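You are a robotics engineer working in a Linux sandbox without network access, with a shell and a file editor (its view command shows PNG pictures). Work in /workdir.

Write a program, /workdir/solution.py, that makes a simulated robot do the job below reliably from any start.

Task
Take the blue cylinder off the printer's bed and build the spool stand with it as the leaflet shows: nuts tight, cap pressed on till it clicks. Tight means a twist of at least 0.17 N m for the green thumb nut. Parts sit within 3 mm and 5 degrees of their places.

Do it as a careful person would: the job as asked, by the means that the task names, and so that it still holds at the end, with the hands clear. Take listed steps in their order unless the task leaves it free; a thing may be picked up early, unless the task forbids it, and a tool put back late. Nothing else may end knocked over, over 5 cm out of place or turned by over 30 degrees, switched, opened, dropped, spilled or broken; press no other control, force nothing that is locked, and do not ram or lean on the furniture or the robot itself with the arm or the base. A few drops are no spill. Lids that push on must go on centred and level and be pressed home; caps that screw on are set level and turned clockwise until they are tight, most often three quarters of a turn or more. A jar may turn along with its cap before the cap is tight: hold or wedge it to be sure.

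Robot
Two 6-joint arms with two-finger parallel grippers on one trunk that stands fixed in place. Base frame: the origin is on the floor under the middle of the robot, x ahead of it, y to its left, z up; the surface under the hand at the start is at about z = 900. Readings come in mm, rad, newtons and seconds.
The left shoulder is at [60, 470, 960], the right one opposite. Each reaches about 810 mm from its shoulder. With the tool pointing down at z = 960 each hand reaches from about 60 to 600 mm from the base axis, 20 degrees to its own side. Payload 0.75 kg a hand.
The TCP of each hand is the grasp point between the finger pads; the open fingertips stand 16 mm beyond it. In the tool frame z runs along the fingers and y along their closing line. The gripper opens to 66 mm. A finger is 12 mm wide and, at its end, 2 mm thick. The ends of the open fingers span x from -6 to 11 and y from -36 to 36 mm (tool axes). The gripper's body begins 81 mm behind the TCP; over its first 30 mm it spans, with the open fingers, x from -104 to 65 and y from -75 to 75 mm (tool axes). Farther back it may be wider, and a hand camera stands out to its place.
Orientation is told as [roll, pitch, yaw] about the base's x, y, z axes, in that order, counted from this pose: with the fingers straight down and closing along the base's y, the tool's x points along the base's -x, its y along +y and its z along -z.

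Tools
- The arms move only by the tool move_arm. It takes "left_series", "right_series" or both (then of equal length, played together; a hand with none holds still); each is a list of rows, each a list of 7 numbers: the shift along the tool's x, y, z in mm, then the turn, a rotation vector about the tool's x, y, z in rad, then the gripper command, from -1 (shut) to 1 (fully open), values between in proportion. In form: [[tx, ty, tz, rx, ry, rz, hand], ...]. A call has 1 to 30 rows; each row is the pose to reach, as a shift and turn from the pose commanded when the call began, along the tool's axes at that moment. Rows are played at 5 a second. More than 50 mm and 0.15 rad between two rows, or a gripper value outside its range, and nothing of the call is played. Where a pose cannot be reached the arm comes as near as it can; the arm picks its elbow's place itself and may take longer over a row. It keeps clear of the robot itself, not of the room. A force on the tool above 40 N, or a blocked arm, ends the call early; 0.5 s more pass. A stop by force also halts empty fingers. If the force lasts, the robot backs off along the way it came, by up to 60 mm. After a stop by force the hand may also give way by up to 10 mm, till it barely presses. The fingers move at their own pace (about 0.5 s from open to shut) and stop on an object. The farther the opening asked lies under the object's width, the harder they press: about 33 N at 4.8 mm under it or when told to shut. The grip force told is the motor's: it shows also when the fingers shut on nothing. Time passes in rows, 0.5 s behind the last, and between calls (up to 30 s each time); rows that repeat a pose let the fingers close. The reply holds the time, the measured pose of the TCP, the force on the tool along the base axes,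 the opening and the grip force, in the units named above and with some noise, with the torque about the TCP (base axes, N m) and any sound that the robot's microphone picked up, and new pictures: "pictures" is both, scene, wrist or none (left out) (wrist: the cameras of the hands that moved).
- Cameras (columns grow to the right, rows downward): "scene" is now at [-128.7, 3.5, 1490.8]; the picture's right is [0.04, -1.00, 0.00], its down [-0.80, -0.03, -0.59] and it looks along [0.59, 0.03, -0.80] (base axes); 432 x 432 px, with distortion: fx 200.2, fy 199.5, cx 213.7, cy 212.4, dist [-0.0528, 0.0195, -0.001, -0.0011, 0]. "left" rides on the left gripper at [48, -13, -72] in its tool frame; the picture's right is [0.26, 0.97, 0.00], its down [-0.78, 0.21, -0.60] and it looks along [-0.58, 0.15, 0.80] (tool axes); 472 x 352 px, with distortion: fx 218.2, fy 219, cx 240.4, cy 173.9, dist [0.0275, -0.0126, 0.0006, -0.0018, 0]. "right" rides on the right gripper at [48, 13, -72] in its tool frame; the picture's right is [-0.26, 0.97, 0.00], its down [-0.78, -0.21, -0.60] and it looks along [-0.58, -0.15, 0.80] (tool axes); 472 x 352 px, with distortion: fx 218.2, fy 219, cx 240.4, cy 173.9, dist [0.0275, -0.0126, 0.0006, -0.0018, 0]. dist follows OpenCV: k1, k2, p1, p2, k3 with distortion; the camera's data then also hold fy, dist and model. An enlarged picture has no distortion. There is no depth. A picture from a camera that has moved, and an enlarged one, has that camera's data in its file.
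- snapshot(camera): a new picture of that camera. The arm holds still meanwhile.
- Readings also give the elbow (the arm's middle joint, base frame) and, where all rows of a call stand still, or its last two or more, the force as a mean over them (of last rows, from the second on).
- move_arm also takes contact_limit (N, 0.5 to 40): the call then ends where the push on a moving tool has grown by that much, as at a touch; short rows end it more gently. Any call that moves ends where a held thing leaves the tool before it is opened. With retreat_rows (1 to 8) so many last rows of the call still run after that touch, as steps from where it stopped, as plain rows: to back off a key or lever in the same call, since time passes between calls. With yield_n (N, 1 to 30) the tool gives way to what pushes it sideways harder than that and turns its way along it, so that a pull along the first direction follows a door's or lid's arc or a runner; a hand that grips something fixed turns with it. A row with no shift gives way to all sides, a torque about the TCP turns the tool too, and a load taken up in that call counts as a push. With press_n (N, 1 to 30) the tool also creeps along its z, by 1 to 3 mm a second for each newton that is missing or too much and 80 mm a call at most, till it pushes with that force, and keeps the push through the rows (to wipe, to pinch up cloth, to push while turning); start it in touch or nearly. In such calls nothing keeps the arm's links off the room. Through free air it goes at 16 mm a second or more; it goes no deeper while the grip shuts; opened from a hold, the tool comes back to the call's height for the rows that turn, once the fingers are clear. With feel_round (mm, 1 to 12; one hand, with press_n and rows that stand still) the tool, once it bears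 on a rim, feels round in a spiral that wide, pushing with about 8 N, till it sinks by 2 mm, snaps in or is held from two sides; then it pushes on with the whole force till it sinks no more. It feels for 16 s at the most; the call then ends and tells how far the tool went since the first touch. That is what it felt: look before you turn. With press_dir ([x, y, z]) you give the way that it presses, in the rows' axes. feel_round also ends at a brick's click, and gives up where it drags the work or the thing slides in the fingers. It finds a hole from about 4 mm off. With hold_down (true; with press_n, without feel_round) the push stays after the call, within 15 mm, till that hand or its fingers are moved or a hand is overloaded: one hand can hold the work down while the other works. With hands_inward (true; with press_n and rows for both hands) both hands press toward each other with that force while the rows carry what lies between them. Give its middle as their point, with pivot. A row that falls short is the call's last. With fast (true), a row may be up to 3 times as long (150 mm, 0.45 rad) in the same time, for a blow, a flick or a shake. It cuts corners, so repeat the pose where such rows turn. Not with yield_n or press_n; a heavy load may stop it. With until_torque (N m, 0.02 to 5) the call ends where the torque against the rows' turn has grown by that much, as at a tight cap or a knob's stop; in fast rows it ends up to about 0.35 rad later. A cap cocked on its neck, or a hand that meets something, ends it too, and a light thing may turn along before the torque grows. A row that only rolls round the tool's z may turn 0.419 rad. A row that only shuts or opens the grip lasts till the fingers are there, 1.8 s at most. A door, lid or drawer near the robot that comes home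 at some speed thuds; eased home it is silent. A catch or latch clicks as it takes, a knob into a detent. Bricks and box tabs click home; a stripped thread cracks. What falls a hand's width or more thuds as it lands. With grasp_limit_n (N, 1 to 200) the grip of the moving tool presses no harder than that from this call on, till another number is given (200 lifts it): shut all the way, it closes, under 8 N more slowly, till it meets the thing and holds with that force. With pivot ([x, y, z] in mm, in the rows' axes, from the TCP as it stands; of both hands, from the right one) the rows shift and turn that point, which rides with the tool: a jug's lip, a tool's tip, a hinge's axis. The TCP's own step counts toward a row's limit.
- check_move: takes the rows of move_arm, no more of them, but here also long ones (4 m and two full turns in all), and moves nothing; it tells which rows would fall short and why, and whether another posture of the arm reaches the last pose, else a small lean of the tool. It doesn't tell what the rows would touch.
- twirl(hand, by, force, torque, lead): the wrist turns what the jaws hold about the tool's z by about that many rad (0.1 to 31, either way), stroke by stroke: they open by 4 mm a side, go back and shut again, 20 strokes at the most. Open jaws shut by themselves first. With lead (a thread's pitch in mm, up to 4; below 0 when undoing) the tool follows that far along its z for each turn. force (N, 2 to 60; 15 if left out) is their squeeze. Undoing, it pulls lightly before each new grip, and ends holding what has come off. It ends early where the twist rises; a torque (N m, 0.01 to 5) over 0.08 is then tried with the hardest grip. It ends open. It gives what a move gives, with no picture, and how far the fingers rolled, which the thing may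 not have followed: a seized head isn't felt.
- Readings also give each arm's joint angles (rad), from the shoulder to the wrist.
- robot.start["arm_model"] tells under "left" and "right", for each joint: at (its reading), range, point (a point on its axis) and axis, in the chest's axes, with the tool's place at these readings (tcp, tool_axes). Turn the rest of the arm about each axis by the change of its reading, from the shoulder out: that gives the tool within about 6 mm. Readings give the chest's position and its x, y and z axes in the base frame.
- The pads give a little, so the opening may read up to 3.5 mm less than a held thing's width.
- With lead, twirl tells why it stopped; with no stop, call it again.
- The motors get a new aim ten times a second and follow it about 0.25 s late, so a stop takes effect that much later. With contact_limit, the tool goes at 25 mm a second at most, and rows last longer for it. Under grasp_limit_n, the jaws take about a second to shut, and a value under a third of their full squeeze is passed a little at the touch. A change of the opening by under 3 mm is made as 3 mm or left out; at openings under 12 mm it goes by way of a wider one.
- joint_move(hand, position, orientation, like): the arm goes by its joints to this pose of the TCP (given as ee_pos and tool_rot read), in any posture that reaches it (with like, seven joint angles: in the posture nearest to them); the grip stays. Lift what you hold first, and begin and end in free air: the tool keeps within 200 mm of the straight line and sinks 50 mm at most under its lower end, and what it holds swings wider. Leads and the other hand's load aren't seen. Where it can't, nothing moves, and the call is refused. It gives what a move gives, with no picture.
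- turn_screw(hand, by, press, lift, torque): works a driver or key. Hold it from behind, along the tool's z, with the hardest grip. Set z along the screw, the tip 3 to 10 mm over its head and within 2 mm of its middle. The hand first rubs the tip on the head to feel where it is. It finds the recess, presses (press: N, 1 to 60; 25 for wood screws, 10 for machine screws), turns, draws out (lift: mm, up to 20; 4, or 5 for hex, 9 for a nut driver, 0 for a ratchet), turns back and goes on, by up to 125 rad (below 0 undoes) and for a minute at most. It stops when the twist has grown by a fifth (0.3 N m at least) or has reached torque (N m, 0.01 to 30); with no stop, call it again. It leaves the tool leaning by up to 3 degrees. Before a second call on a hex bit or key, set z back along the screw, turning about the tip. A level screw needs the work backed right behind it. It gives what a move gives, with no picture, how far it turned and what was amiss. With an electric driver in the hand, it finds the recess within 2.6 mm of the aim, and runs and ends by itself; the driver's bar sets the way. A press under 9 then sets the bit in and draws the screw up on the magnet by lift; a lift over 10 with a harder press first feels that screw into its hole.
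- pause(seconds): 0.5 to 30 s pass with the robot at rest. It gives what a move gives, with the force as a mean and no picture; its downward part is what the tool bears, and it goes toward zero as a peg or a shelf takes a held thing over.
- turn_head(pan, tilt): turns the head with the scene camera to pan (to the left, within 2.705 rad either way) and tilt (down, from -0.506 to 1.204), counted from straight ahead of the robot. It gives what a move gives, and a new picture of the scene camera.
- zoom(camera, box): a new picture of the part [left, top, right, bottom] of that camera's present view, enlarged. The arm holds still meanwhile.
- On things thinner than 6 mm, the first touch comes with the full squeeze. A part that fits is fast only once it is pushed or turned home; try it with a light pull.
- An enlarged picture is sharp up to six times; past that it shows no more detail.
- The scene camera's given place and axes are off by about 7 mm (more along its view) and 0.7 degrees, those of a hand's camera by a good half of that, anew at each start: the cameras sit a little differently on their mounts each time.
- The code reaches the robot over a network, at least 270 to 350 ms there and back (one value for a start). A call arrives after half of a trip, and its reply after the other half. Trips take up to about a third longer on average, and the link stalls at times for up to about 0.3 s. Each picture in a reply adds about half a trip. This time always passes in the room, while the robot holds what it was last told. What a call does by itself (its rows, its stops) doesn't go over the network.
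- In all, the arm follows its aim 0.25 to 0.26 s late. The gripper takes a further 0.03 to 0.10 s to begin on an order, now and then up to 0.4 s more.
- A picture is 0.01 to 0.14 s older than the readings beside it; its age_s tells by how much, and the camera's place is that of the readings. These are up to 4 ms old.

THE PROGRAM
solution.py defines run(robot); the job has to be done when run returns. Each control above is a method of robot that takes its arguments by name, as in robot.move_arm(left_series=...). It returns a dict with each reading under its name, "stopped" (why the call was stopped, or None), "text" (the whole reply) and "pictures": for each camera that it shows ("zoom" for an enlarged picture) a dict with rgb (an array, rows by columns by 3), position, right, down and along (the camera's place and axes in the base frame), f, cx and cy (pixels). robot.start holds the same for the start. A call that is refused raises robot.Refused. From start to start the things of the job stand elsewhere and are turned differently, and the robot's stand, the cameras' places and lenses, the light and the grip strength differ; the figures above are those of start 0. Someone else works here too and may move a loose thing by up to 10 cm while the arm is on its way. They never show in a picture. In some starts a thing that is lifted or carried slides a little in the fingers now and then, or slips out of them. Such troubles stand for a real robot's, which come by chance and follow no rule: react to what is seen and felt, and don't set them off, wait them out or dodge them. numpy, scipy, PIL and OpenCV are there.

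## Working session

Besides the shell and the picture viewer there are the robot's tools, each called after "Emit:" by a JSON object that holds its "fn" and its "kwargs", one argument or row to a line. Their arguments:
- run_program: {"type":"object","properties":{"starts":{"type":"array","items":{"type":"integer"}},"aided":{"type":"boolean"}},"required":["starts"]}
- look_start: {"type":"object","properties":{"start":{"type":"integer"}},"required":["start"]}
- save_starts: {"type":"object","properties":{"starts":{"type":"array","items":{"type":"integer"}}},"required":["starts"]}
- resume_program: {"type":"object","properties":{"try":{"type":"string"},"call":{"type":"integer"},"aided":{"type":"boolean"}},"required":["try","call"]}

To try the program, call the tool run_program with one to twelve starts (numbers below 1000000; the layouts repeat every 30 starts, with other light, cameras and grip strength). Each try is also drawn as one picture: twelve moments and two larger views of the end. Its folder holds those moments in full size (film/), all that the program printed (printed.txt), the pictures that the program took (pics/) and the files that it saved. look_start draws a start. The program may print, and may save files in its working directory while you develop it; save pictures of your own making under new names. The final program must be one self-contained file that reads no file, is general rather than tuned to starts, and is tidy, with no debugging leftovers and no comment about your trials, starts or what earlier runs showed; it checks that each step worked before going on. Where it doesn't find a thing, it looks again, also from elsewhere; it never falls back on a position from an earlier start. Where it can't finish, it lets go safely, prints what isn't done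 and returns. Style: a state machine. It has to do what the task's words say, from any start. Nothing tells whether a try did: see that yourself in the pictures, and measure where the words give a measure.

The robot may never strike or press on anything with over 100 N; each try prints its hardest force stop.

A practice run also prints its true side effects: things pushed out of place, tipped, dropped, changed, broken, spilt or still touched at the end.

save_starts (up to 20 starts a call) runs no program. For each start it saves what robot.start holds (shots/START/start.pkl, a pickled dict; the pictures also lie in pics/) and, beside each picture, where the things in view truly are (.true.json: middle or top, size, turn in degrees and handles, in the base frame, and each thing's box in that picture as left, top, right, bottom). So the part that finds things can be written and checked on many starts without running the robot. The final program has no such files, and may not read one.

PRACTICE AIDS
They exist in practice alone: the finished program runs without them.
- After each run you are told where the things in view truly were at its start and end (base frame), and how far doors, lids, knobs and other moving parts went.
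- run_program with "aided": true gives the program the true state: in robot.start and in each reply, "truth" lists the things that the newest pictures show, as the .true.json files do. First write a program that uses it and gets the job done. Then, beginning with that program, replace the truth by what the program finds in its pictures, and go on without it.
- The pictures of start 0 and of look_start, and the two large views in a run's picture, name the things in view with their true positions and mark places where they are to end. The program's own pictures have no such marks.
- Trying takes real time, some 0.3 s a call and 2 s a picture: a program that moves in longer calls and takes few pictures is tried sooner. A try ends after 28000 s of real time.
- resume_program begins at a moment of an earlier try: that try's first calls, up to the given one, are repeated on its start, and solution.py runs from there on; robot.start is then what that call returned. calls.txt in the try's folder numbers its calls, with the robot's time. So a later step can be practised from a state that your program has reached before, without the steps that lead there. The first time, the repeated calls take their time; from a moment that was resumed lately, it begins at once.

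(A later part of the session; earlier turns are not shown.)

```bash
cd /workdir && cat runs/025_start72/trace.txt | cut -c1-200 | head -230
```

```text
   0    0.0 STATE survey cylinder in the ring  real1
   5    6.3   see s leaflet ok q0.98 s1.00 c36
   6    6.3   see s printer ok q0.99 s1.00 c42
   8    6.3   see s base ok q0.96 s0.98 c33 e[2.2 0.2 0.5] tilt0/0
   8    6.3   see s platter ok q0.96 s0.92 c28 e[-0.9  0.7 -0. ] tilt0/0
   8    6.3   see s clamp ok q0.91 s0.80 c29 e[ 1.7 -0.1  0. ] tilt0/0
   8    6.3   see s bearing ok q0.98 s1.00 c79 e[ 0.1 -1.1 -0. ] tilt0/0
   8    6.3   see s cap ok q1.00 s1.00 c27 e[-1.5 -0.8  0.5] tilt0/0
   8    6.3   see s nut a ok q1.00 s0.83 c33 e[-1.7  0.3  0.5] tilt0/0
   8    6.3   see s nut b ok q0.99 s0.83 c31 e[ 0.4 -1.5  0.5] tilt0/0
   9    6.3   see s cylinder ok q0.96 s1.00 c47 e[1.7 0.2 0. ] tilt0/0
   9    6.3 STATE choose cylinder in the ring  real50
   9    6.3 STATE calibrate cylinder in the ring  real50
  10   25.3   go l [ 355.9   67.1 1125.1] miss[-1.8  0.7  4.2] dq[-2 -6 -6  0  8  2] F[-7  9 -8] Tz0.02 o66.0
  11   25.3   see l base ok q0.90 s0.93 c22 e[ 1.2 -3.2  0.5] tilt0/0
  12   30.1   go l [ 448.3   69.4 1040.4] miss[-1.7 -0.6  4.5] dq[-3 -8 -2  0  2 -3] F[ 4 -2  3] Tz-0.06 o66.0
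  13   30.1   see l base ok q0.93 s0.95 c23 e[ 0.7 -1.9  0.5] tilt0/0
  14   34.4   go l [ 395.5   15.  1027.3] miss[ 0.4  0.2 -0. ] dq[ 0 -2  3  1 -3 -1] F[-12  17  -8] Tz-0.06 o66.0
  15   34.4   see l base ok q0.87 s0.92 c22 e[-0.1 -0.9  0.5] tilt0/0
  16   38.5   go l [ 326.   -17.4 1040.2] miss[ 0.1 -0.4 -0.8] dq[ 1  1  0 -4 -2  5] F[  6 -20   3] Tz0.12 o66.0
  17   38.5   see l base ok q0.86 s0.90 c21 e[0.1 0.  0.5] tilt0/0
  18   42.9   go l [382.5  33.6 987.6] miss[-0.4 -1.7  3.8] dq[-3 -3 -6  4  2 -5] F[ 1 -2  4] Tz0.04 o66.0
  19   42.9   see l base ok q0.80 s0.89 c20 e[-0.3  0.3  0.5] tilt0/0
  19   42.9 STATE choose cylinder in the ring  real75
  19   42.9 STATE calibrate cylinder in the ring  real75
  20   48.5   go l [ -74.1  176.9 1092.5] miss[-0.5 -1.3 -2.8] dq[-1  8  0  2 -2  2] F[-1 -4  0] Tz-0.06 o66.0
  22   56.1   go r [ 353.6 -104.5 1125.2] miss[-0.  -2.7  1.8] dq[-3 -6  2 -2  5 -1] F[-4 -5 -5] Tz0.0 o66.0
  23   56.1   see r base ok q0.82 s0.91 c35 e[-1.1 -0.2  0.5] tilt0/0
  24   60.6   go r [ 324.9  -19.7 1040.4] miss[ 0.6 -1.4  4.9] dq[ -3 -10  -1   4   0 -10] F[ 0 -5 -1] Tz0.13 o66.0
  25   60.6   see r base ok q0.89 s0.89 c25 e[1.3 1.7 0.5] tilt0/0
  26   64.8   go r [ 407.   -38.4 1027.5] miss[ 0.3 -0.   0.5] dq[ 1  1 -4 -4  3 -1] F[-10 -13  -6] Tz-0.05 o66.0
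  27   64.8   see r base ok q0.93 s0.89 c26 e[1.2 1.7 0.5] tilt0/0
  28   68.8   go r [ 444.5 -112.  1040.4] miss[-0.1  0.4  0.4] dq[ 2 -3  2 -4 -5  6] F[12  8  4] Tz0.11 o66.0
  29   68.8   see r base ok q0.84 s0.94 c24 e[1.3 1.8 0.5] tilt0/0
  30   73.0   go r [381.6 -69.9 987.5] miss[-0.4 -0.7 -0. ] dq[ 0  0 -2 -3  8 -2] F[6 6 0] Tz-0.05 o66.0
  31   73.0   see r base ok q0.87 s0.83 c23 e[1.5 2.  0.6] tilt0/0
  31   73.0 STATE choose cylinder in the ring  real106
  31   73.0 STATE take cylinder in the ring right cylinder cost0.0 lean1.70 h106 hd0 sw0.00 real106
  32   78.2   go r [ 575.4 -322.9 1082.4] miss[-0.5  1.   3.1] dq[ 2 -6 -2 -1  6  3] F[2 2 1] Tz-0.07 o50.0
  33   78.2   see r cylinder ok q0.95 s0.49 c34 e[0.  1.9 0.1] tilt0/0
  34   82.0   go r [ 669.1 -294.9 1095.8] miss[ 0.6 -1.5  0.9] dq[-3 -1 -2 -3  3 -3] F[-10  -3  -1] Tz0.0 o50.0
  35   82.0   see r cylinder ok q0.79 s0.49 c24 e[0.4 2.5 0.1] tilt0/0
  36   83.8   go r [ 690.5 -288.3 1098.7] miss[-0.  -1.1  0. ] dq[-1  0  2  4 -3  0] F[-10  -4   0] Tz0.05 o50.0
  37   85.3   grip r 0 -> 29.2 32.8
  38   87.0   go r [ 690.7 -287.2 1110. ] miss[ 0.5  0.4 -1.5] dq[ 0  1 -2 -2  8 -1] F[ 2  0 -7] Tz0.0 o29.2
  39   91.0   go r [ 528.8 -334.3 1114. ] miss[ 0.1 -0.5 -2.1] dq[  4   2   2  17   2 -12] F[10  3 -2] Tz-0.04 o29.2
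  40   91.0   see r cylinder ok q0.63 s0.39 c27 e[ 0.8  2.7 -1.1] tilt1/1
  40   91.0 STATE bring cylinder in the ring  real132
  41   94.9   go r [ 421.4  -21.3 1091.9] miss[ 0.4 -2.4  1.7] dq[-2 -7  5  7  2 -4] F[-3 -4  0] Tz-0.01 o29.2
  41   94.9 STATE fit cylinder in the ring  real137
  43   94.9   see r cylinder ok q0.74 s0.39 c23 e[ 1.5  1.2 -3. ] tilt1/1
  43   94.9   see s cylinder ok q0.78 s0.68 c32 e[ 2.9  1.8 -1.3] tilt1/1
  43   94.9   see r base NO q0.00 s0.00 c0 e[1.1 1.7 0.5] tilt0/0
  43   94.9   see s base ok q0.97 s0.76 c30 e[0.9 1.6 0.5] tilt0/0
  44   97.8   go r [ 419.9  -21.8 1077.8] miss[-0.8  0.7 -1.7] dq[ 0  2  1 -6  0 -1] F[0 2 4] Tz-0.04 o29.2
  45   99.7   go r [ 419.9  -21.8 1031.8] miss[ 1.3 -0.8 -0.7] dq[ 0  0  0 10  4  1] F[1 2 4] Tz0.04 o29.2
  47   99.7   see r cylinder ok q0.75 s0.40 c20 e[ 3.   1.9 -1.5] tilt1/0
  47   99.7   see s cylinder ok q0.85 s0.64 c36 e[ 2.7  1.8 -1.4] tilt1/0
  47   99.7   see r base NO q0.00 s0.00 c0 e[0.9 1.7 0.5] tilt0/0
  47   99.7   see s base ok q0.85 s0.54 c22 e[0.8 1.8 0.5] tilt0/0
  48  102.5   go r [ 419.9  -21.7 1030.7] miss[-0.3  0.2 -1. ] dq[ 0  0  1 -2  4 -1] F[-3 -3  2] Tz-0.05 o29.2
  49  104.1   go r [ 419.9  -21.7 1018.7] miss[ 0.  -0.6  0.6] dq[-1  0  2 -1 -5 -2] F[1 1 4] Tz0.02 o29.2
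  49  104.1   lowered 12.6 of 14.0
  50  105.7   grip r 42.2 -> 42.3 0.1
  51  107.8   go r [ 388.8  -61.1 1012. ] miss[0.4 0.3 1.2] dq[ 0  0 -3  2 -3 -2] F[ 4  6 -5] Tz-0.02 o42.3
  51  107.8 STATE check cylinder in the ring  real159
  53  107.8   see s base ok q0.86 s0.66 c26 e[0.8 1.6 0.5] tilt0/0
  53  107.8   see r base NO q0.00 s0.00 c0 e[0.8 1.6 0.5] tilt0/0
  53  107.8   see s cylinder ok q0.77 s0.86 c31 e[0.6 2.3 1.8] tilt1/0
  53  107.8   see r cylinder ok q0.91 s0.49 c30 e[ 2.7  2.3 -0.2] tilt0/0
  53  107.8 STATE choose cylinder in the ring  real163
  53  107.8 STATE take clamp on the studs right clamp cost4.6 lean0.65 h28 hd0 sw0.00 real163
  54  114.3   go r [ 369.6 -310.1  979.4] miss[-0.3 -0.2  0.2] dq[ -2  -2   1   6   1 -11] F[-3 -1  2] Tz-0.05 o38.2
  55  114.3   see r clamp ok q0.84 s0.55 c26 e[ 1.9  2.3 -0. ] tilt0/0
  56  117.0   go r [ 394.2 -300.1  945.3] miss[0.9 0.1 1.2] dq[ 0  0 -3 -4  1  5] F[-6 -2  1] Tz-0.08 o38.2
  57  117.0   see r clamp ok q0.85 s0.50 c22 e[ 1.7  2.2 -0. ] tilt0/0
  58  118.9   go r [ 406.3 -295.4  927.8] miss[ 0.4 -0.2  0.8] dq[-3 -1 -1 11  1 -4] F[-7 -3  0] Tz-0.02 o38.2
  59  120.5   grip r 0 -> 17.9 33.0
  60  122.3   go r [ 407.8 -295.3  963. ] miss[-0.6  1.  -0.1] dq[ -1   1  -2  18   4 -21] F[ 0  0 -7] Tz0.03 o17.9
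  61  122.3   see r clamp ok q0.71 s0.25 c32 e[ 1.3  1.5 -0.7] tilt1/0
  61  122.3 STATE bring clamp on the studs  real184
  62  128.9   go r [ 358.7  -19.7 1079.4] miss[-0.6 -1.8  3.9] dq[ -2 -11   4   5   0   1] F[-3 -9 -5] Tz0.06 o17.9
  62  128.9 STATE fit clamp on the studs  real192
  64  128.9   see r clamp NO q0.58 s0.25 c29 e[ 0.4  1.8 -1.2] tilt1/1
  64  128.9   see s clamp NO q0.00 s0.00 c0 e[ 0.4  1.8 -1.2] tilt1/1
  64  128.9   see r clamp NO q0.60 s0.25 c35 e[ 0.4  1.8 -1.2] tilt1/1
  64  128.9   see s clamp NO q0.00 s0.00 c0 e[ 0.4  1.8 -1.2] tilt1/1
  64  128.9   see r clamp NO q0.32 s0.22 c24 e[ -0.7   1.7 -14.3] tilt13/1
  64  128.9   see s clamp NO q0.00 s0.00 c0 e[ -0.7   1.7 -14.3] tilt13/1
  64  128.9   see r clamp NO q0.48 s0.23 c29 e[-1.3  1.2 11.9] tilt13/1
  64  128.9   see s clamp NO q0.00 s0.00 c0 e[-1.3  1.2 11.9] tilt13/1
  64  128.9   see r clamp NO q0.40 s0.19 c23 e[ -4.8   1.  -27.4] tilt26/1
  64  128.9   see s clamp NO q0.00 s0.00 c0 e[ -4.8   1.  -27.4] tilt26/1
  64  128.9   see r clamp NO q0.43 s0.18 c27 e[-6.1  0.  24.7] tilt26/1
  64  128.9   see s clamp NO q0.00 s0.00 c0 e[-6.1  0.  24.7] tilt26/1
  64  128.9   see r clamp NO q0.38 s0.19 c23 e[-13.2  -0.7 -41.1] tilt41/1
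  64  128.9   see s clamp NO q0.00 s0.00 c0 e[-13.2  -0.7 -41.1] tilt41/1
  64  128.9   see r clamp NO q0.20 s0.14 c21 e[-15.1  -2.2  37.9] tilt41/1
  64  128.9   see s clamp NO q0.00 s0.00 c0 e[-15.1  -2.2  37.9] tilt41/1
  64  128.9   see r clamp NO q0.13 s0.38 c24 e[-27.8  -3.8 -54. ] tilt60/1
  64  128.9   see s clamp NO q0.00 s0.00 c0 e[-27.8  -3.8 -54. ] tilt60/1
  64  128.9   see r clamp NO q0.56 s0.19 c4 e[-30.3  -5.7  50. ] tilt60/1
  64  128.9   see s clamp NO q0.00 s0.00 c0 e[-30.3  -5.7  50. ] tilt60/1
  64  128.9   see r clamp NO q0.59 s0.25 c33 e[ 0.4  1.8 -1.2] tilt1/1
  64  128.9   see s clamp NO q0.00 s0.00 c0 e[ 0.4  1.8 -1.2] tilt1/1
  64  128.9 SETBACK the part in the hand cannot be made out
  64  128.9 STATE recover clamp on the studs  real197
  64  128.9 STATE choose clamp on the studs  real197
  64  128.9 STATE bring clamp on the studs  real197
  65  132.3   go r [ 358.7  -19.7 1079.4] miss[-0.1 -0.  -0.6] dq[-1 -1  1  5 -2 -1] F[ -3 -11  -4] Tz-0.03 o17.9
  65  132.3 STATE fit clamp on the studs  real200
  67  132.3   see r clamp NO q0.59 s0.25 c32 e[ 0.8  0.7 -0.8] tilt0/1
  67  132.3   see s clamp NO q0.00 s0.00 c0 e[ 0.8  0.7 -0.8] tilt0/1
  67  132.3   see r clamp ok q0.60 s0.26 c33 e[ 0.8  0.7 -0.8] tilt0/1
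  67  132.3   see s clamp NO q0.00 s0.00 c0 e[ 0.8  0.7 -0.8] tilt0/1
  67  132.3   see r base ok q1.00 s0.24 c23 e[1.1 1.9 0.5] tilt0/0
  67  132.3   see s base ok q0.97 s0.57 c25 e[1.  1.8 0.5] tilt0/0
  67  132.3   see r cylinder ok q0.64 s0.47 c31 e[ 2.7  2.4 -0. ] tilt0/0
  67  132.3   see s cylinder ok q0.87 s0.36 c32 e[ 2.7  2.5 -0. ] tilt0/0
  68  135.3   go r [ 362.1  -19.2 1062.7] miss[ 0.1 -0.1 -0.2] dq[ 1  0  1 -3 -1  0] F[ 4 12  1] Tz-0.14 o17.9
  70  135.3   see r clamp ok q0.63 s0.26 c35 e[-1.6 -9.6  0.9] tilt0/2
  70  135.3   see s clamp NO q0.06 s0.08 c24 e[-1.6 -9.6  0.9] tilt0/2
  70  135.3   see r clamp NO q0.53 s0.23 c27 e[-1.6 -9.6  0.9] tilt0/2
  70  135.3   see s clamp ok q0.90 s0.12 c28 e[-1.6 -9.6  0.9] tilt0/2
  70  135.3   see r base ok q1.00 s0.26 c26 e[1.1 1.8 0.5] tilt0/0
  70  135.3   see s base ok q0.95 s0.51 c25 e[1.1 1.7 0.5] tilt0/0
  70  135.3   see r cylinder ok q0.73 s0.47 c36 e[2.7 2.4 0.1] tilt0/0
  70  135.3   see s cylinder ok q0.76 s0.24 c21 e[2.9 2.5 0.1] tilt0/0
  71  139.7   go r [362.  -19.1 994.7] miss[-1.2  0.2 -0.6] dq[ 1  0 -1  7  3 -4] F[0 1 4] Tz-0.12 o17.9
  73  139.7   see r clamp ok q0.61 s0.23 c25 e[ 0.  -8.5  0.5] tilt1/1
  73  139.7   see s clamp NO q0.00 s0.04 c0 e[ 0.  -8.5  0.5] tilt1/1
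  73  139.7   see r clamp NO q0.51 s0.20 c23 e[ 0.  -8.5  0.5] tilt1/1
  73  139.7   see s clamp ok q0.87 s0.10 c24 e[ 0.  -8.5  0.5] tilt1/1
  73  139.7   see r base ok q0.89 s0.47 c22 e[1.4 1.7 0.5] tilt0/0
  73  139.7   see s base ok q0.91 s0.15 c18 e[1.1 1.9 0.5] tilt0/0
  73  139.7   see r cylinder NO q0.19 s0.46 c30 e[ 1.8 -5.4 -2.9] tilt0/6
  73  139.7   see s cylinder NO q0.00 s0.00 c0 e[ 1.8 -5.4 -2.9] tilt0/6
  74  142.9   go r [361.2 -19.5 993.5] miss[-0.4  0.5 -0.5] dq[-1  1 -2  7  0 -8] F[ 6 11  0] Tz-0.15 o17.9
  75  144.2   go r [361.2 -19.5 993.5] miss[-0.   0.4  0.1] dq[ 1  1 -1 -2  0  1] F[ 6 10  0] Tz-0.05 o17.9
  76  146.5   go r [361.2 -19.5 981.5] miss[2.2 0.7 9.3] dq[  0 -11  -6 -13  -1   8] F[-2  0 12] Tz-0.13 o17.9
  77  150.0   go r [361.1 -19.5 981.6] miss[0.9 0.3 9. ] dq[ -1 -15  -2  -4  -3  -2] F[5 6 3] Tz0.05 o17.9
  78  153.3   go r [361.1 -19.5 981.6] miss[0.8 1.  9.1] dq[ -1 -13  -4  -1  -4  -2] F[ 4 10  2] Tz0.14 o17.9
  79  156.6   go r [361.1 -19.5 981.6] miss[-0.6  0.6  6.3] dq[  1 -10  -4   5   3  -8] F[4 7 2] Tz0.05 o17.5
  80  157.7   go r [361.1 -19.5 988. ] miss[-0.4  0.   0. ] dq[ 0 -4  7 -2 -9  1] F[-6 -9 -2] Tz0.08 o17.5
  80  157.7   lowered 62.6 of 14.0
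  80  157.7 SETBACK the part does not go onto its guide
  80  157.7 STATE recover clamp on the studs  real244
  80  157.7 STATE choose clamp on the studs  real244
  80  157.7 STATE bring clamp on the studs  real244
  81  160.4   go r [ 360.7  -19.5 1063.4] miss[-0.   0.2  1.5] dq[-1 -4  2  1 -6 -4] F[ 1  1 -6] Tz0.1 o17.5
  82  161.8   go r [ 361.   -19.5 1077.7] miss[-0.1 -0.1 -0.5] dq[ 1 -1  5 -4 -3  6] F[ -4 -11  -5] Tz0.1 o17.5
  82  161.8 STATE fit clamp on the studs  real250
  84  161.8   see r clamp NO q0.47 s0.22 c25 e[  0.1 -14.3   7.6] tilt0/5
  84  161.8   see s clamp NO q0.00 s0.12 c0 e[  0.1 -14.3   7.6] tilt0/5
  84  161.8   see r clamp ok q0.71 s0.18 c27 e[  0.1 -14.3   7.6] tilt0/5
  84  161.8   see s clamp NO q0.34 s0.16 c36 e[  0.1 -14.3   7.6] tilt0/5
  84  161.8   see r base ok q0.98 s0.22 c23 e[1.2 1.9 0.5] tilt0/0
  84  161.8   see s base ok q0.97 s0.56 c26 e[1.  1.8 0.5] tilt0/0
  84  161.8   see r cylinder ok q0.66 s0.47 c34 e[1.7 1.5 0.1] tilt0/0
  84  161.8   see s cylinder ok q0.82 s0.36 c30 e[1.9 1.5 0.1] tilt0/0
  85  165.2   go r [ 361.2  -18.6 1062.6] miss[-0.9  0.4 -2.1] dq[ 1  2  1  3  0 -3] F[0 1 4] Tz-0.2 o17.3
  87  165.2   see r clamp ok q0.74 s0.17 c30 e[ -0.8 -13.   -1. ] tilt1/4
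  87  165.2   see s clamp NO q0.15 s0.08 c41 e[ -0.8 -13.   -1. ] tilt1/4
  87  165.2   see r clamp NO q0.55 s0.19 c27 e[ -0.8 -13.   -1. ] tilt1/4
  87  165.2   see s clamp ok q0.98 s0.10 c27 e[ -0.8 -13.   -1. ] tilt1/4
  87  165.2   see r base ok q0.98 s0.13 c23 e[1.4 1.8 0.5] tilt0/0
  87  165.2   see s base ok q0.95 s0.35 c22 e[1.2 1.8 0.5] tilt0/0
  87  165.2   see r cylinder ok q0.72 s0.37 c33 e[1.7 1.5 0.3] tilt0/0
  87  165.2   see s cylinder ok q0.88 s0.08 c13 e[1.9 1.5 0.3] tilt0/0
  88  169.2   go r [361.4 -18.6 994.8] miss[-0.1 -1.  -0.9] dq[-1 -1  4  0 -1 -2] F[0 2 3] Tz-0.2 o17.3
  90  169.2   see r clamp ok q0.65 s0.21 c29 e[ -1.1 -12.9  -1.9] tilt0/5
  90  169.2   see s clamp NO q0.97 s0.09 c21 e[ -1.1 -12.9  -1.9] tilt0/5
  90  169.2   see r clamp NO q0.52 s0.20 c27 e[ -1.1 -12.9  -1.9] tilt0/5
  90  169.2   see s clamp ok q0.95 s0.10 c22 e[ -1.1 -12.9  -1.9] tilt0/5
  90  169.2   see r base ok q0.87 s0.52 c23 e[1.5 1.8 0.5] tilt0/0
  90  169.2   see s base ok q0.76 s0.11 c18 e[1.3 1.9 0.5] tilt0/0
  90  169.2   see r cylinder NO q0.18 s0.54 c18 e[ 1.9 -7.4 -3.7] tilt0/8
  90  169.2   see s cylinder NO q0.00 s0.00 c0 e[ 1.9 -7.4 -3.7] tilt0/8
  91  172.1   go r [362.  -18.7 992. ] miss[-0.8  0.7 -0.4] dq[-1 -2  2  8 -7 -4] F[-2 -2  2] Tz-0.25 o17.3
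  92  173.4   go r [362.  -18.7 992. ] miss[-0.1  1.   0.3] dq[-1 -1  1  1 -7  3] F[-2 -8 -1] Tz0.12 o17.3
  93  174.7   go r [362.  -18.7 992. ] miss[0.3 0.7 0.3] dq[ 1  2 -2 -4  0 -7] F[-2 -9 -2] Tz0.15 o17.3
  94  176.1   go r [362.  -18.7 992. ] miss[-0.2 -0.8 -0.8] dq[-1  0  0  6  2 -4] F[ 3 11 -2] Tz-0.12 o17.3
  95  178.3   go r [361.9 -18.7 980. ] miss[1.4 1.1 9.9] dq[  1 -12  -6 -13   2   0] F[-1  0 11] Tz-0.18 o17.3
  96  181.6   go r [361.9 -18.7 980.1] miss[1.3 1.3 9.6] dq[  0 -12  -6  -9  -1   5] F[ 5 10  3] Tz0.15 o17.3
  97  184.9   go r [361.9 -18.7 980.1] miss[ 0.7  0.3 10.1] dq[  1 -15  -2 -11   2   6] F[ 4 11  2] Tz-0.13 o17.3
  98  188.2   go r [361.9 -18.7 980.1] miss[ 0.4  0.6 10. ] dq[  1 -15  -2 -10   0   5] F[ 6 10  2] Tz0.19 o17.3
  99  189.6   go r [361.9 -18.7 990.9] miss[ 0.4  0.2 -0.2] dq[ 1  2 -1 -5  1  6] F[-4 -9 -2] Tz0.14 o17.3
  99  189.6   lowered 66.7 of 14.0
  99  189.6 SETBACK the part does not go onto its guide
  99  189.6 STATE recover clamp on the studs  real300
  99  189.6 STATE set_aside clamp on the studs  real300
 103  202.0   go r [ 435.9 -333.4  959.1] miss[ 1.8 -1.1  0. ] dq[-2  2 -3  1 -4 -2] F[-7  0  0] Tz0.14 o17.3
 104  202.0   see r clamp ok q0.64 s0.19 c31 e[12.7 -8.7 -0.9] tilt1/5
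 105  205.2   go r [ 435.8 -333.7  924.2] miss[0.9 0.5 4.1] dq[ 1 -8 -3  0  3 11] F[ 0 -2  8] Tz0.16 o17.3
 106  206.7   grip r 30.3 -> 30.4 0.1
 107  208.8   go r [ 424.7 -368.9  958.1] miss[ 0.8 -0.4  0.4] dq[-2  2 -2  4  1 -2] F[ 0  2 -6] Tz-0.19 o30.4
 107  208.8 STATE choose clamp on the studs  real326
 107  208.8 STATE search clamp on the studs  real326
 108  215.5   go r [ 264.5 -660.5 1116.7] miss[ 0.  -0.   0.2] dq[ 0  2 -2  0  3 -1] F[ 2 -1  0] Tz0.0 o30.4
 112  216.5   see s clamp ok q0.93 s0.83 c36 e[ 1.8  1.8 -0.8] tilt0/0
 113  216.5   see s clamp ok q0.87 s0.83 c32 e[ 1.4  1.7 -0.6] tilt0/0
 113  216.5 STATE choose clamp on the studs  real348
 113  216.5 STATE take clamp on the studs right clamp cost10.0 lean0.65 h28 hd0 sw0.00 real348
 114  231.8   go r [ 419.  -372.9  979.6] miss[ 1.5 -0.7  1.9] dq[-1 -1 -6 -2  1  1] F[-1 -1  4] Tz0.1 o38.4
 115  231.8   see r clamp ok q0.84 s0.51 c25 e[1.6 1.6 0.7] tilt0/0
 116  234.4   go r [ 429.3 -349.2  946.2] miss[0.1 0.1 0.1] dq[-1  2 -2  0  3  0] F[ 0 -1  4] Tz0.15 o38.4
 117  234.4   see r clamp ok q0.82 s0.49 c20 e[1.4 1.6 0.8] tilt0/0
 118  236.4   go r [ 434.  -336.8  928.9] miss[-0.2 -0.2  0. ] dq[ 0 -1  1 -2 -1  6] F[ 1 -2  3] Tz0.16 o38.4
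 119  237.9   grip r 0 -> 17.3 33.2
 120  239.8   go r [ 434.1 -336.1  963.2] miss[-0.8  0.  -0.4] dq[ 0  0  0 -2  3 -3] F[ 1  0 -6] Tz-0.15 o17.3
 121  239.8   see r clamp ok q0.66 s0.25 c30 e[-0.6  1.8 -0.5] tilt1/0
 121  239.8 STATE bring clamp on the studs  real365
 123  249.2   go r [ 358.5  -19.2 1079.1] miss[-1.1 -0.3 -0. ] dq[ 2  0 -1  0  5  2] F[ -5 -13  -5] Tz0.11 o17.3
 123  249.2 STATE fit clamp on the studs  real379
 125  249.2   see r clamp NO q0.56 s0.25 c30 e[0.1 3.4 0. ] tilt0/1
 125  249.2   see s clamp NO q0.00 s0.00 c0 e[0.1 3.4 0. ] tilt0/1
 125  249.2   see r clamp ok q0.72 s0.26 c35 e[0.1 3.4 0. ] tilt0/1
 125  249.2   see s clamp NO q0.00 s0.00 c0 e[0.1 3.4 0. ] tilt0/1
 125  249.2   see r base ok q0.99 s0.23 c23 e[1.3 2.  0.5] tilt0/0
 125  249.2   see s base ok q0.97 s0.56 c26 e[1.1 1.8 0.5] tilt0/0
 125  249.2   see r cylinder ok q0.70 s0.46 c34 e[1.8 1.7 0.3] tilt0/0
 125  249.2   see s cylinder ok q0.77 s0.23 c25 e[1.9 1.7 0.3] tilt0/0
 126  252.2   go r [ 358.6  -19.1 1064.7] miss[-0.1 -0.1 -0.8] dq[ 1  0  3 -4 -1  6] F[ 5 14  2] Tz-0.13 o17.3
 128  252.2   see r clamp ok q0.67 s0.24 c31 e[ 0.4  0.9 -2.7] tilt0/3
 128  252.2   see s clamp NO q0.00 s0.00 c0 e[ 0.4  0.9 -2.7] tilt0/3
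 128  252.2   see r clamp ok q0.66 s0.24 c32 e[ 0.4  0.9 -2.7] tilt0/3
 128  252.2   see s clamp NO q0.00 s0.00 c0 e[ 0.4  0.9 -2.7] tilt0/3
 128  252.2   see r base ok q0.99 s0.25 c23 e[1.4 1.9 0.5] tilt0/0
 128  252.2   see s base ok q0.99 s0.44 c25 e[1.3 1.8 0.5] tilt0/0
 128  252.2   see r cylinder ok q0.71 s0.45 c30 e[1.9 1.7 0.4] tilt0/0
```

```bash
cd /workdir && cat runs/025_start72/trace.txt | cut -c1-160 | sed -n 231,470p | grep -v "see s clamp NO\|see r clamp NO"
```

```text
 128  252.2   see s cylinder ok q0.92 s0.25 c28 e[2.  1.7 0.4] tilt0/0
 129  256.3   go r [358.5 -19.1 996.7] miss[-0.  -0.1 -1.2] dq[ 0 -1  7 -4 -7  8] F[0 1 4] Tz-0.2 o17.3
 131  256.3 SETBACK the part in the hand cannot be made out
 131  256.3 STATE recover clamp on the studs  real398
 131  256.3 STATE choose clamp on the studs  real398
 131  256.3 STATE bring clamp on the studs  real398
 132  261.2   go r [ 358.5  -19.2 1064.6] miss[-0.3  1.2 -2.6] dq[  0   0   7   3 -11   0] F[-1 -3 -6] Tz0.1 o17.3
 133  262.6   go r [ 358.5  -19.3 1078.7] miss[-0.   0.2 -0.8] dq[ 0  3 -3  2  3  0] F[ -4 -12  -5] Tz0.1 o17.3
 133  262.6 STATE fit clamp on the studs  real407
 135  262.6   see r clamp ok q0.68 s0.24 c33 e[ 0.   1.8 -2.1] tilt1/3
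 135  262.6   see r clamp ok q0.68 s0.24 c34 e[ 0.   1.8 -2.1] tilt1/3
 135  262.6   see r base ok q0.99 s0.21 c23 e[1.4 1.9 0.5] tilt0/0
 135  262.6   see s base ok q0.96 s0.55 c26 e[1.2 1.9 0.5] tilt0/0
 135  262.6   see r cylinder ok q0.67 s0.46 c33 e[1.8 1.8 0.4] tilt0/0
 135  262.6   see s cylinder ok q0.78 s0.26 c27 e[1.9 1.8 0.4] tilt0/0
 136  265.7   go r [ 358.8  -18.7 1064.5] miss[-0.2  0.5 -1.3] dq[-1  0  3  4 -5 -5] F[ 0 -2  0] Tz-0.02 o17.3
 137  268.1   go r [358.7 -18.9 996.5] miss[-0.1  0.  -0.1] dq[-1  2 -5  6  4 -1] F[1 1 3] Tz-0.17 o17.3
 139  268.1 SETBACK the part in the hand cannot be made out
 139  268.1 STATE recover clamp on the studs  real420
 139  268.1 STATE set_aside clamp on the studs  real420
 143  282.9   go r [ 434.7 -335.9  961.4] miss[ 0.1 -0.4  0.2] dq[-2 -1  1  2 -1  0] F[1 0 4] Tz0.1 o17.3
 144  282.9   see r clamp ok q0.78 s0.21 c34 e[-0.2  1.4  1.1] tilt2/4
 145  286.1   go r [ 434.8 -335.9  925.2] miss[1.4 0.3 3.7] dq[-1 -8 -1  8 -2 -8] F[ 0 -1  8] Tz0.14 o17.3
 146  287.6   grip r 30.3 -> 30.3 0.0
 147  289.8   go r [ 425.4 -367.1  963.4] miss[ 1.3 -0.7  0.9] dq[-2 -1 -2  2 -2 -2] F[ 1  2 -4] Tz-0.17 o30.3
 147  289.8 STATE choose clamp on the studs  real449
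 147  289.8 STATE search clamp on the studs  real449
 148  296.3   go r [ 264.5 -660.5 1116.7] miss[ 0.4 -0.1 -0.9] dq[ 2  2  1 -1 -1 -3] F[-1  0 -3] Tz0.07 o30.3
 152  297.3   see s clamp ok q0.83 s0.84 c36 e[ 1.9  2.8 -0.5] tilt0/0
 153  297.3   see s clamp ok q0.78 s0.83 c34 e[1.1 2.8 0.1] tilt0/0
 153  297.3 STATE choose clamp on the studs  real472
 153  297.3 STATE take clamp on the studs right clamp cost10.8 lean0.65 h28 hd0 sw0.00 real473
 154  312.1   go r [ 421.  -376.1  979.6] miss[ 1.6 -1.7  1.3] dq[-4  1 -6 -2  2 -1] F[-1 -2  2] Tz0.14 o38.2
 155  312.1   see r clamp ok q0.83 s0.51 c26 e[1.4 2.9 0.7] tilt0/0
 156  314.7   go r [ 430.2 -351.6  946.1] miss[ 0.6 -0.7  0.8] dq[-3 -1 -1  2  1 -1] F[ 1 -1  5] Tz0.12 o38.2
 157  314.7   see r clamp ok q0.82 s0.49 c19 e[2.1 2.  0.5] tilt0/0
 158  316.7   go r [ 435.2 -340.   928.4] miss[-0.2 -0.2  1.1] dq[ 1 -5  1 -3 -2  6] F[ 2 -1  4] Tz0.14 o38.2
 159  318.2   grip r 0 -> 17.3 33.3
 160  320.1   go r [ 435.4 -339.4  963.3] miss[-0.   0.1 -0.9] dq[ 1  1  0 -3 -2  1] F[ 0  1 -8] Tz-0.17 o17.3
 161  320.1   see r clamp ok q0.79 s0.21 c31 e[-1.6  1.2  0.4] tilt2/0
 161  320.1 STATE bring clamp on the studs  real490
 163  329.6   go r [ 358.9  -18.5 1078.3] miss[-0.4 -0.9 -1.6] dq[ 0 -5 13 -1 -6  4] F[ -4 -13  -6] Tz0.11 o17.3
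 163  329.6 STATE fit clamp on the studs  real504
 165  329.6   see r clamp ok q0.69 s0.21 c37 e[ 0.1  4.5 -0.3] tilt1/1
 165  329.6   see r base ok q1.00 s0.22 c22 e[1.3 1.8 0.5] tilt0/0
 165  329.6   see s base ok q0.95 s0.54 c24 e[1.2 1.8 0.5] tilt0/0
 165  329.6   see r cylinder NO q0.12 s0.46 c6 e[  8.8 157.7  59.4] tilt0/97
 165  329.6   see s cylinder NO q0.10 s0.21 c3 e[  8.8 157.7  59.4] tilt0/97
 166  332.6   go r [ 358.7  -18.3 1064.6] miss[-0.2  0.1 -1.9] dq[ 0  0  5  2 -4  0] F[1 2 3] Tz-0.15 o17.3
 167  335.1   go r [358.6 -18.4 996.7] miss[-0.2 -0.2 -1.3] dq[0 2 0 2 2 4] F[0 1 4] Tz-0.15 o17.3
 169  335.1   see r clamp ok q0.68 s0.18 c21 e[-0.2  5.5  0.4] tilt0/0
 169  335.1   see r base ok q0.89 s0.48 c23 e[1.2 1.7 0.5] tilt0/0
 169  335.1   see s base ok q0.94 s0.13 c17 e[1.2 1.6 0.5] tilt0/0
 169  335.1   see r cylinder NO q0.18 s0.47 c25 e[  8.8 157.5  59.4] tilt0/97
 169  335.1   see s cylinder NO q0.00 s0.00 c0 e[  8.8 157.5  59.4] tilt0/97
 170  338.4   go r [358.8 -18.6 982.5] miss[-1.4  0.9  5.9] dq[ 6 -8 -2 -9  4 -7] F[-3  3 14] Tz-0.19 o17.3
 171  341.7   go r [358.8 -18.6 982.5] miss[-1.6  0.8  5.1] dq[ 6 -5 -6 -5  9 -1] F[ 4 12  1] Tz-0.03 o17.3
 172  345.0   go r [358.8 -18.6 982.5] miss[-1.6  0.5  3.6] dq[ 3 -6 -2  2  4 -8] F[ 3  9 -2] Tz0.21 o17.3
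 173  347.2   go r [358.8 -18.6 971.5] miss[-2.5  0.9  5.1] dq[ 6 -6 -7  1 11 -6] F[-4 -1  7] Tz-0.16 o17.3
 174  350.5   go r [358.8 -18.6 971.5] miss[-2.7  0.6  3.4] dq[ 6 -6  0 -1  6  0] F[ 3  9 -1] Tz0.11 o17.3
 175  352.9   go r [358.8 -18.6 960.5] miss[-2.3  0.6 13.7] dq[  7 -17 -15   0  22 -10] F[-9 -5 14] Tz-0.29 o17.3
 176  356.2   go r [358.8 -18.6 960.5] miss[-2.5  0.4 12.7] dq[  7 -22  -3  -4  10  -3] F[-3  3  6] Tz0.11 o17.3
 177  359.5   go r [358.8 -18.6 960.5] miss[-2.4  0.3 12.5] dq[  6 -21  -3  -3  10  -5] F[-2  5  5] Tz0.02 o17.3
 178  362.8   go r [358.8 -18.6 960.5] miss[-2.3  0.7 12.4] dq[  6 -20  -6  -1  11 -10] F[-1  4  4] Tz0.22 o17.3
 179  363.9   go r [358.8 -18.6 973.5] miss[-2.3  0.8 -0.2] dq[ 5  0  1  0  2 -2] F[ -7 -12  -2] Tz0.15 o17.3
 179  363.9   lowered 46.7 of 14.0
 180  365.4   grip r 30.3 -> 30.3 0.0
 181  367.7   go r [ 328.1  -16.2 1013. ] miss[ 0.6 -0.2  1.1] dq[ 0 -2  1 -3 -1 -2] F[ 0  1 -6] Tz0.16 o30.3
 181  367.7 STATE check clamp on the studs  real569
 183  367.7   see s base ok q1.00 s0.06 c18 e[1.3 1.8 0.5] tilt0/0
 183  367.7   see r base ok q0.98 s0.40 c22 e[1.3 1.8 0.5] tilt0/0
 183  367.7   see s cylinder NO q0.00 s0.00 c0 e[  8.4 157.8  59. ] tilt0/97
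 183  367.7   see r cylinder NO q0.17 s0.73 c16 e[  8.4 157.8  59. ] tilt0/97
 183  367.7   see r clamp ok q0.73 s0.44 c26 e[-2.5  2.8  1.2] tilt4/8
 183  367.7   see r clamp ok q0.87 s0.44 c30 e[-2.5  2.8  1.2] tilt4/8
 183  367.7 SETBACK the part has not gone down to its place
 183  367.7 STATE recover clamp on the studs  real574
 184  371.2   grip r 40.3 -> 40.3 0.0
 185  373.2   go r [ 297.5  -15.  1055.2] miss[ 0.4 -1.3  1.5] dq[-1 -7  7 -3 -3  1] F[ 2  3 -4] Tz0.15 o40.3
 187  381.7   go r [ 264.5 -660.5 1116.7] miss[ 1.5 -0.3 -1.1] dq[ 4  5 -1 -2 -2  2] F[ 3 -2  1] Tz-0.02 o40.3
 188  382.8 STATE choose clamp on the studs  real587
 188  382.8 STATE take clamp on the studs left clamp cost10.6 lean0.78 h27 hd0 sw0.00 real587
 189  388.6   go l [ 307.8   -6.1 1028.8] miss[-1.5  2.   4.9] dq[ -2 -14   6   0   2   2] F[-3  7 -2] Tz0.03 o38.1
 190  388.6   see l clamp ok q0.73 s0.51 c20 e[-2.5  2.8  1.2] tilt4/8
 191  391.5   go l [337.4 -12.8 998. ] miss[-0.  -0.1  1.2] dq[-1  1 -5 -1  6  0] F[-4 11 -1] Tz0.2 o38.1
 192  391.5   see l clamp ok q0.68 s0.47 c20 e[-2.6  3.2  1. ] tilt5/8
 193  393.5   go l [352.5 -16.4 981.9] miss[0.  0.4 0.4] dq[ 0 -2  2  0  0  3] F[-5 12 -1] Tz0.14 o38.1
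 194  395.0   grip l 0 -> 18.5 33.3
 195  397.1   go l [ 352.4  -16.5 1017.2] miss[ 0.2  0.5 -2.9] dq[ 0  5  1  1  3 -3] F[ 0  0 -5] Tz-0.12 o17.7
 196  397.1   see l clamp ok q0.75 s0.18 c21 e[-1.4  9.7  2.3] tilt6/6
 196  397.1 STATE bring clamp on the studs  real607
 197  399.6   go l [ 352.5  -16.  1065.9] miss[-0.5 -0.2 -2.5] dq[-1 -2 11  2 -9 -4] F[ 0  0 -7] Tz-0.11 o17.7
 198  401.5   go l [ 358.   -17.  1087.2] miss[-0.2  0.2 -0.8] dq[ 1 -1  3 -3 -2  6] F[-6 17 -7] Tz-0.09 o17.7
 198  401.5 STATE fit clamp on the studs  real614
 200  401.5   see l clamp ok q0.63 s0.22 c27 e[-0.6  9.9  3. ] tilt0/1
 200  401.5   see l clamp ok q0.69 s0.23 c27 e[-0.6  9.9  3. ] tilt0/1
 200  401.5   see l base ok q1.00 s0.30 c22 e[1.4 1.9 0.5] tilt0/0
 200  401.5   see s base ok q0.96 s0.60 c28 e[1.3 1.8 0.5] tilt0/0
 200  401.5   see l cylinder NO q0.10 s0.56 c6 e[  8.3 157.9  59. ] tilt0/97
 200  401.5   see s cylinder NO q0.32 s0.34 c27 e[  8.3 157.9  59. ] tilt0/97
 201  404.4   go l [ 357.9  -16.7 1073.8] miss[-0.   0.2 -1.9] dq[ 1  2  2 -3  1 -3] F[  6 -18   4] Tz0.06 o17.7
 202  406.9   go l [ 357.8  -16.8 1005.8] miss[-0.3 -0.1  0.3] dq[ 0 -2  2 -1 -2  2] F[ 2 -2  4] Tz0.14 o17.7
 204  406.9   see l clamp ok q0.71 s0.19 c17 e[-1.1 10.   4.5] tilt0/1
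 204  406.9   see l clamp ok q0.75 s0.19 c17 e[-1.1 10.   4.5] tilt0/1
 204  406.9   see l base ok q0.91 s0.53 c21 e[1.6 1.6 0.5] tilt0/0
 204  406.9   see s base ok q1.00 s0.13 c15 e[1.5 1.4 0.5] tilt0/0
 204  406.9   see l cylinder NO q0.16 s0.46 c7 e[  8.5 157.5  59. ] tilt0/97
 204  406.9   see s cylinder NO q0.00 s0.00 c0 e[  8.5 157.5  59. ] tilt0/97
 205  409.7   go l [ 358.2  -17.4 1004.5] miss[ 0.  -0.2 -0.3] dq[-1  3 -4  0  4  2] F[-6 13 -5] Tz-0.12 o17.7
 206  412.8   go l [358.2 -17.5 992.5] miss[-0.2 -0.2  1.2] dq[-1 -4  5  3 -6  0] F[ 0 -2  4] Tz0.14 o17.5
 207  414.3   go l [358.2 -17.5 981.4] miss[-0.9 -0.1  2.4] dq[-2 -4  0 -1  1  4] F[-1 -3  7] Tz0.12 o17.3
 208  415.8   go l [358.2 -17.5 970.3] miss[-1.  -0.6 10.1] dq[ -5 -12  -8   8  11   4] F[-5  0 13] Tz0.14 o17.3
 209  419.1   go l [358.2 -17.5 970.3] miss[-1.5 -0.3  9.3] dq[ -4 -14  -5   1   9  10] F[ 0 -5  0] Tz-0.2 o17.3
 210  422.4   go l [358.2 -17.5 970.2] miss[-1.6 -0.1  9.3] dq[ -5 -17   2   7   2  -2] F[  4 -14   5] Tz0.14 o17.3
 211  425.7   go l [358.2 -17.5 970.2] miss[-1.5 -0.7  9.3] dq[ -5 -11 -10   1  13   5] F[  3 -12   5] Tz0.13 o17.3
 212  426.8   go l [358.2 -17.5 980. ] miss[-1.6 -0.6 -0.3] dq[-2 -2  5 -1 -5  0] F[-7 14 -4] Tz-0.11 o17.3
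 212  426.8   lowered 43.6 of 14.0
 213  429.3   grip l 30.3 -> 30.3 0.1
 214  431.8   go l [ 326.1  -10.9 1019.1] miss[-0.8 -0.5  1.2] dq[-2  1 -6 -3  6  3] F[ 3 -7 -3] Tz0.05 o30.3
 214  431.8 STATE check clamp on the studs  real664
 216  431.8   see s base ok q1.00 s0.07 c18 e[1.4 1.2 0.5] tilt0/0
 216  431.8   see l base ok q0.98 s0.41 c21 e[1.5 1.2 0.5] tilt0/0
 216  431.8   see s cylinder NO q0.00 s0.00 c0 e[  8.5 157.3  59. ] tilt0/97
 216  431.8   see l cylinder NO q0.20 s0.76 c17 e[  8.5 157.3  59. ] tilt0/97
 216  431.8   see l clamp NO q0.22 s0.48 c19 e[  1.4  15.2 -24. ] tilt0/5
 216  431.8   see l clamp NO q0.70 s0.40 c20 e[  1.4  15.2 -24. ] tilt0/5
 216  431.8   see l clamp NO q0.51 s0.43 c19 e[-0.1 14.3  6.4] tilt0/5
 216  431.8   see l clamp ok q0.74 s0.40 c20 e[-0.1 14.3  6.4] tilt0/5
 216  431.8 SETBACK the part has not gone down to its place
 216  431.8 STATE recover clamp on the studs  real668
 217  435.1   grip l 40.3 -> 40.3 0.1
 218  437.0   go l [ 294.7   -4.8 1061.1] miss[ 0.   0.  -0.1] dq[-1  1 -1  3  2  0] F[ 1  0 -6] Tz-0.12 o40.3
 219  443.1   go l [ -74.1  176.9 1092.5] miss[-0.2 -3.2 -0.5] dq[ 2  9 -8  2 -2 -5] F[-2 -6  4] Tz0.03 o40.3
 220  444.2 STATE choose clamp on the studs  real679
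 220  444.2 STATE take clamp on the studs right clamp cost9.9 lean0.78 h27 hd0 sw0.00 real679
 222  453.1   go r [ 310.9   -9.4 1011.5] miss[ 0.6 -0.2 -1.7] dq[-1  3  2 -1 -1  2] F[-2 -8  0] Tz-0.18 o37.2
 223  453.1   see r clamp ok q0.72 s0.43 c26 e[ 0.4  2.1 -0.1] tilt5/5
 224  456.0   go r [340.5 -14.7 981. ] miss[-0.3  0.8  0.7] dq[ 1 -3  3 -1 -6  0] F[0 1 3] Tz-0.16 o37.2
 225  456.0   see r clamp ok q0.72 s0.41 c24 e[ 0.3  2.8 -0. ] tilt5/5
 226  457.9   go r [355.5 -17.5 965.4] miss[-0.2 -0.1  0. ] dq[ 1  0  1 -2  1  3] F[-1  0  2] Tz-0.18 o37.2
 227  459.5   grip r 0 -> 17.3 32.8
 228  461.6   go r [356.  -17.6 999.7] miss[-0.2 -0.5 -0.1] dq[ 0 -2  3 -1  0  0] F[ 0  0 -5] Tz0.17 o17.3
 229  461.6   see r clamp ok q0.74 s0.15 c28 e[ 0.8  2.3 -0.8] tilt5/4
 229  461.6 STATE bring clamp on the studs  real700
 230  464.4   go r [ 355.8  -18.1 1065.3] miss[-0.4  0.2 -3.5] dq[ 0  4  4  2 -1  0] F[ -2 -12  -6] Tz0.18 o17.3
 231  466.2   go r [ 355.2  -18.7 1073.7] miss[ 0.3 -0.3 -1.9] dq[-1  3  1  0  1  0] F[ 4 14  1] Tz-0.2 o17.3
 231  466.2 STATE fit clamp on the studs  real706
 233  466.2   see r clamp ok q0.78 s0.14 c31 e[ 0.9  1.6 -2.4] tilt1/1
 233  466.2   see r clamp ok q0.78 s0.14 c31 e[ 0.9  1.6 -2.4] tilt1/1
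 233  466.2   see r base ok q1.00 s0.10 c24 e[1.7 1.3 0.5] tilt0/0
 233  466.2   see s base ok q0.97 s0.20 c19 e[1.6 1.5 0.5] tilt0/0
 233  466.2   see r cylinder NO q0.13 s0.36 c11 e[  8.7 157.6  59. ] tilt0/97
 233  466.2   see s cylinder NO q0.00 s0.00 c0 e[  8.7 157.6  59. ] tilt0/97
 234  469.2   go r [ 355.6  -18.6 1059. ] miss[-0.5  0.4 -0. ] dq[ 1 -1  1  1 -2 -5] F[ 3 14  2] Tz-0.16 o17.3
 235  471.9   go r [355.5 -18.7 991.1] miss[0.3 0.4 0.5] dq[-1  1 -5  6  1 -2] F[-1  2  3] Tz-0.18 o17.3
 237  471.9   see r clamp ok q0.61 s0.15 c23 e[1.  2.  0.4] tilt0/1
 237  471.9   see r clamp ok q0.70 s0.13 c23 e[1.  2.  0.4] tilt0/1
 237  471.9   see r base ok q0.91 s0.54 c21 e[1.8 1.4 0.5] tilt0/0
 237  471.9   see s base ok q0.93 s0.06 c21 e[1.8 1.5 0.5] tilt0/0
 237  471.9   see r cylinder NO q0.30 s0.55 c39 e[  8.8 157.6  59. ] tilt0/97
 237  471.9   see s cylinder NO q0.00 s0.00 c0 e[  8.8 157.6  59. ] tilt0/97
 238  474.8   go r [355.8 -19.2 989.2] miss[ 0.3 -0.  -1.5] dq[-1  1  3  1 -5  0] F[ 3 12 -1] Tz-0.18 o17.3
 239  477.0   go r [355.8 -19.2 977.2] miss[0.5 0.2 5.7] dq[ 1 -6 -6 -6  7 -1] F[-3  1  8] Tz-0.24 o17.3
 240  480.4   go r [355.8 -19.2 977.2] miss[-0.6 -0.1  2.3] dq[ 1 -4 -3  4  4 -3] F[ 3  8 -2] Tz0.11 o17.3
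 241  482.6   go r [355.8 -19.2 966.2] miss[-1.  -0.4  0.8] dq[ 2 -3  3 -2  2  7] F[0 2 3] Tz-0.15 o17.3
 242  484.3   go r [355.7 -19.2 955.3] miss[-0.7 -0.   0.8] dq[ 1 -3  4 -2 -2  4] F[0 2 4] Tz-0.22 o17.3
 243  485.9   go r [355.7 -19.2 944.3] miss[-0.6  0.2  1.6] dq[ 2 -4  1 -1  0  6] F[-2  2  4] Tz-0.28 o17.3
 244  487.4   go r [355.7 -19.2 933.3] miss[-0.5  0.1  2.1] dq[ 2 -3  0 -2  3  5] F[0 2 4] Tz-0.18 o17.3
 244  487.4   lowered 14.3 of 14.0
 245  488.9   grip r 30.3 -> 30.3 0.2
```

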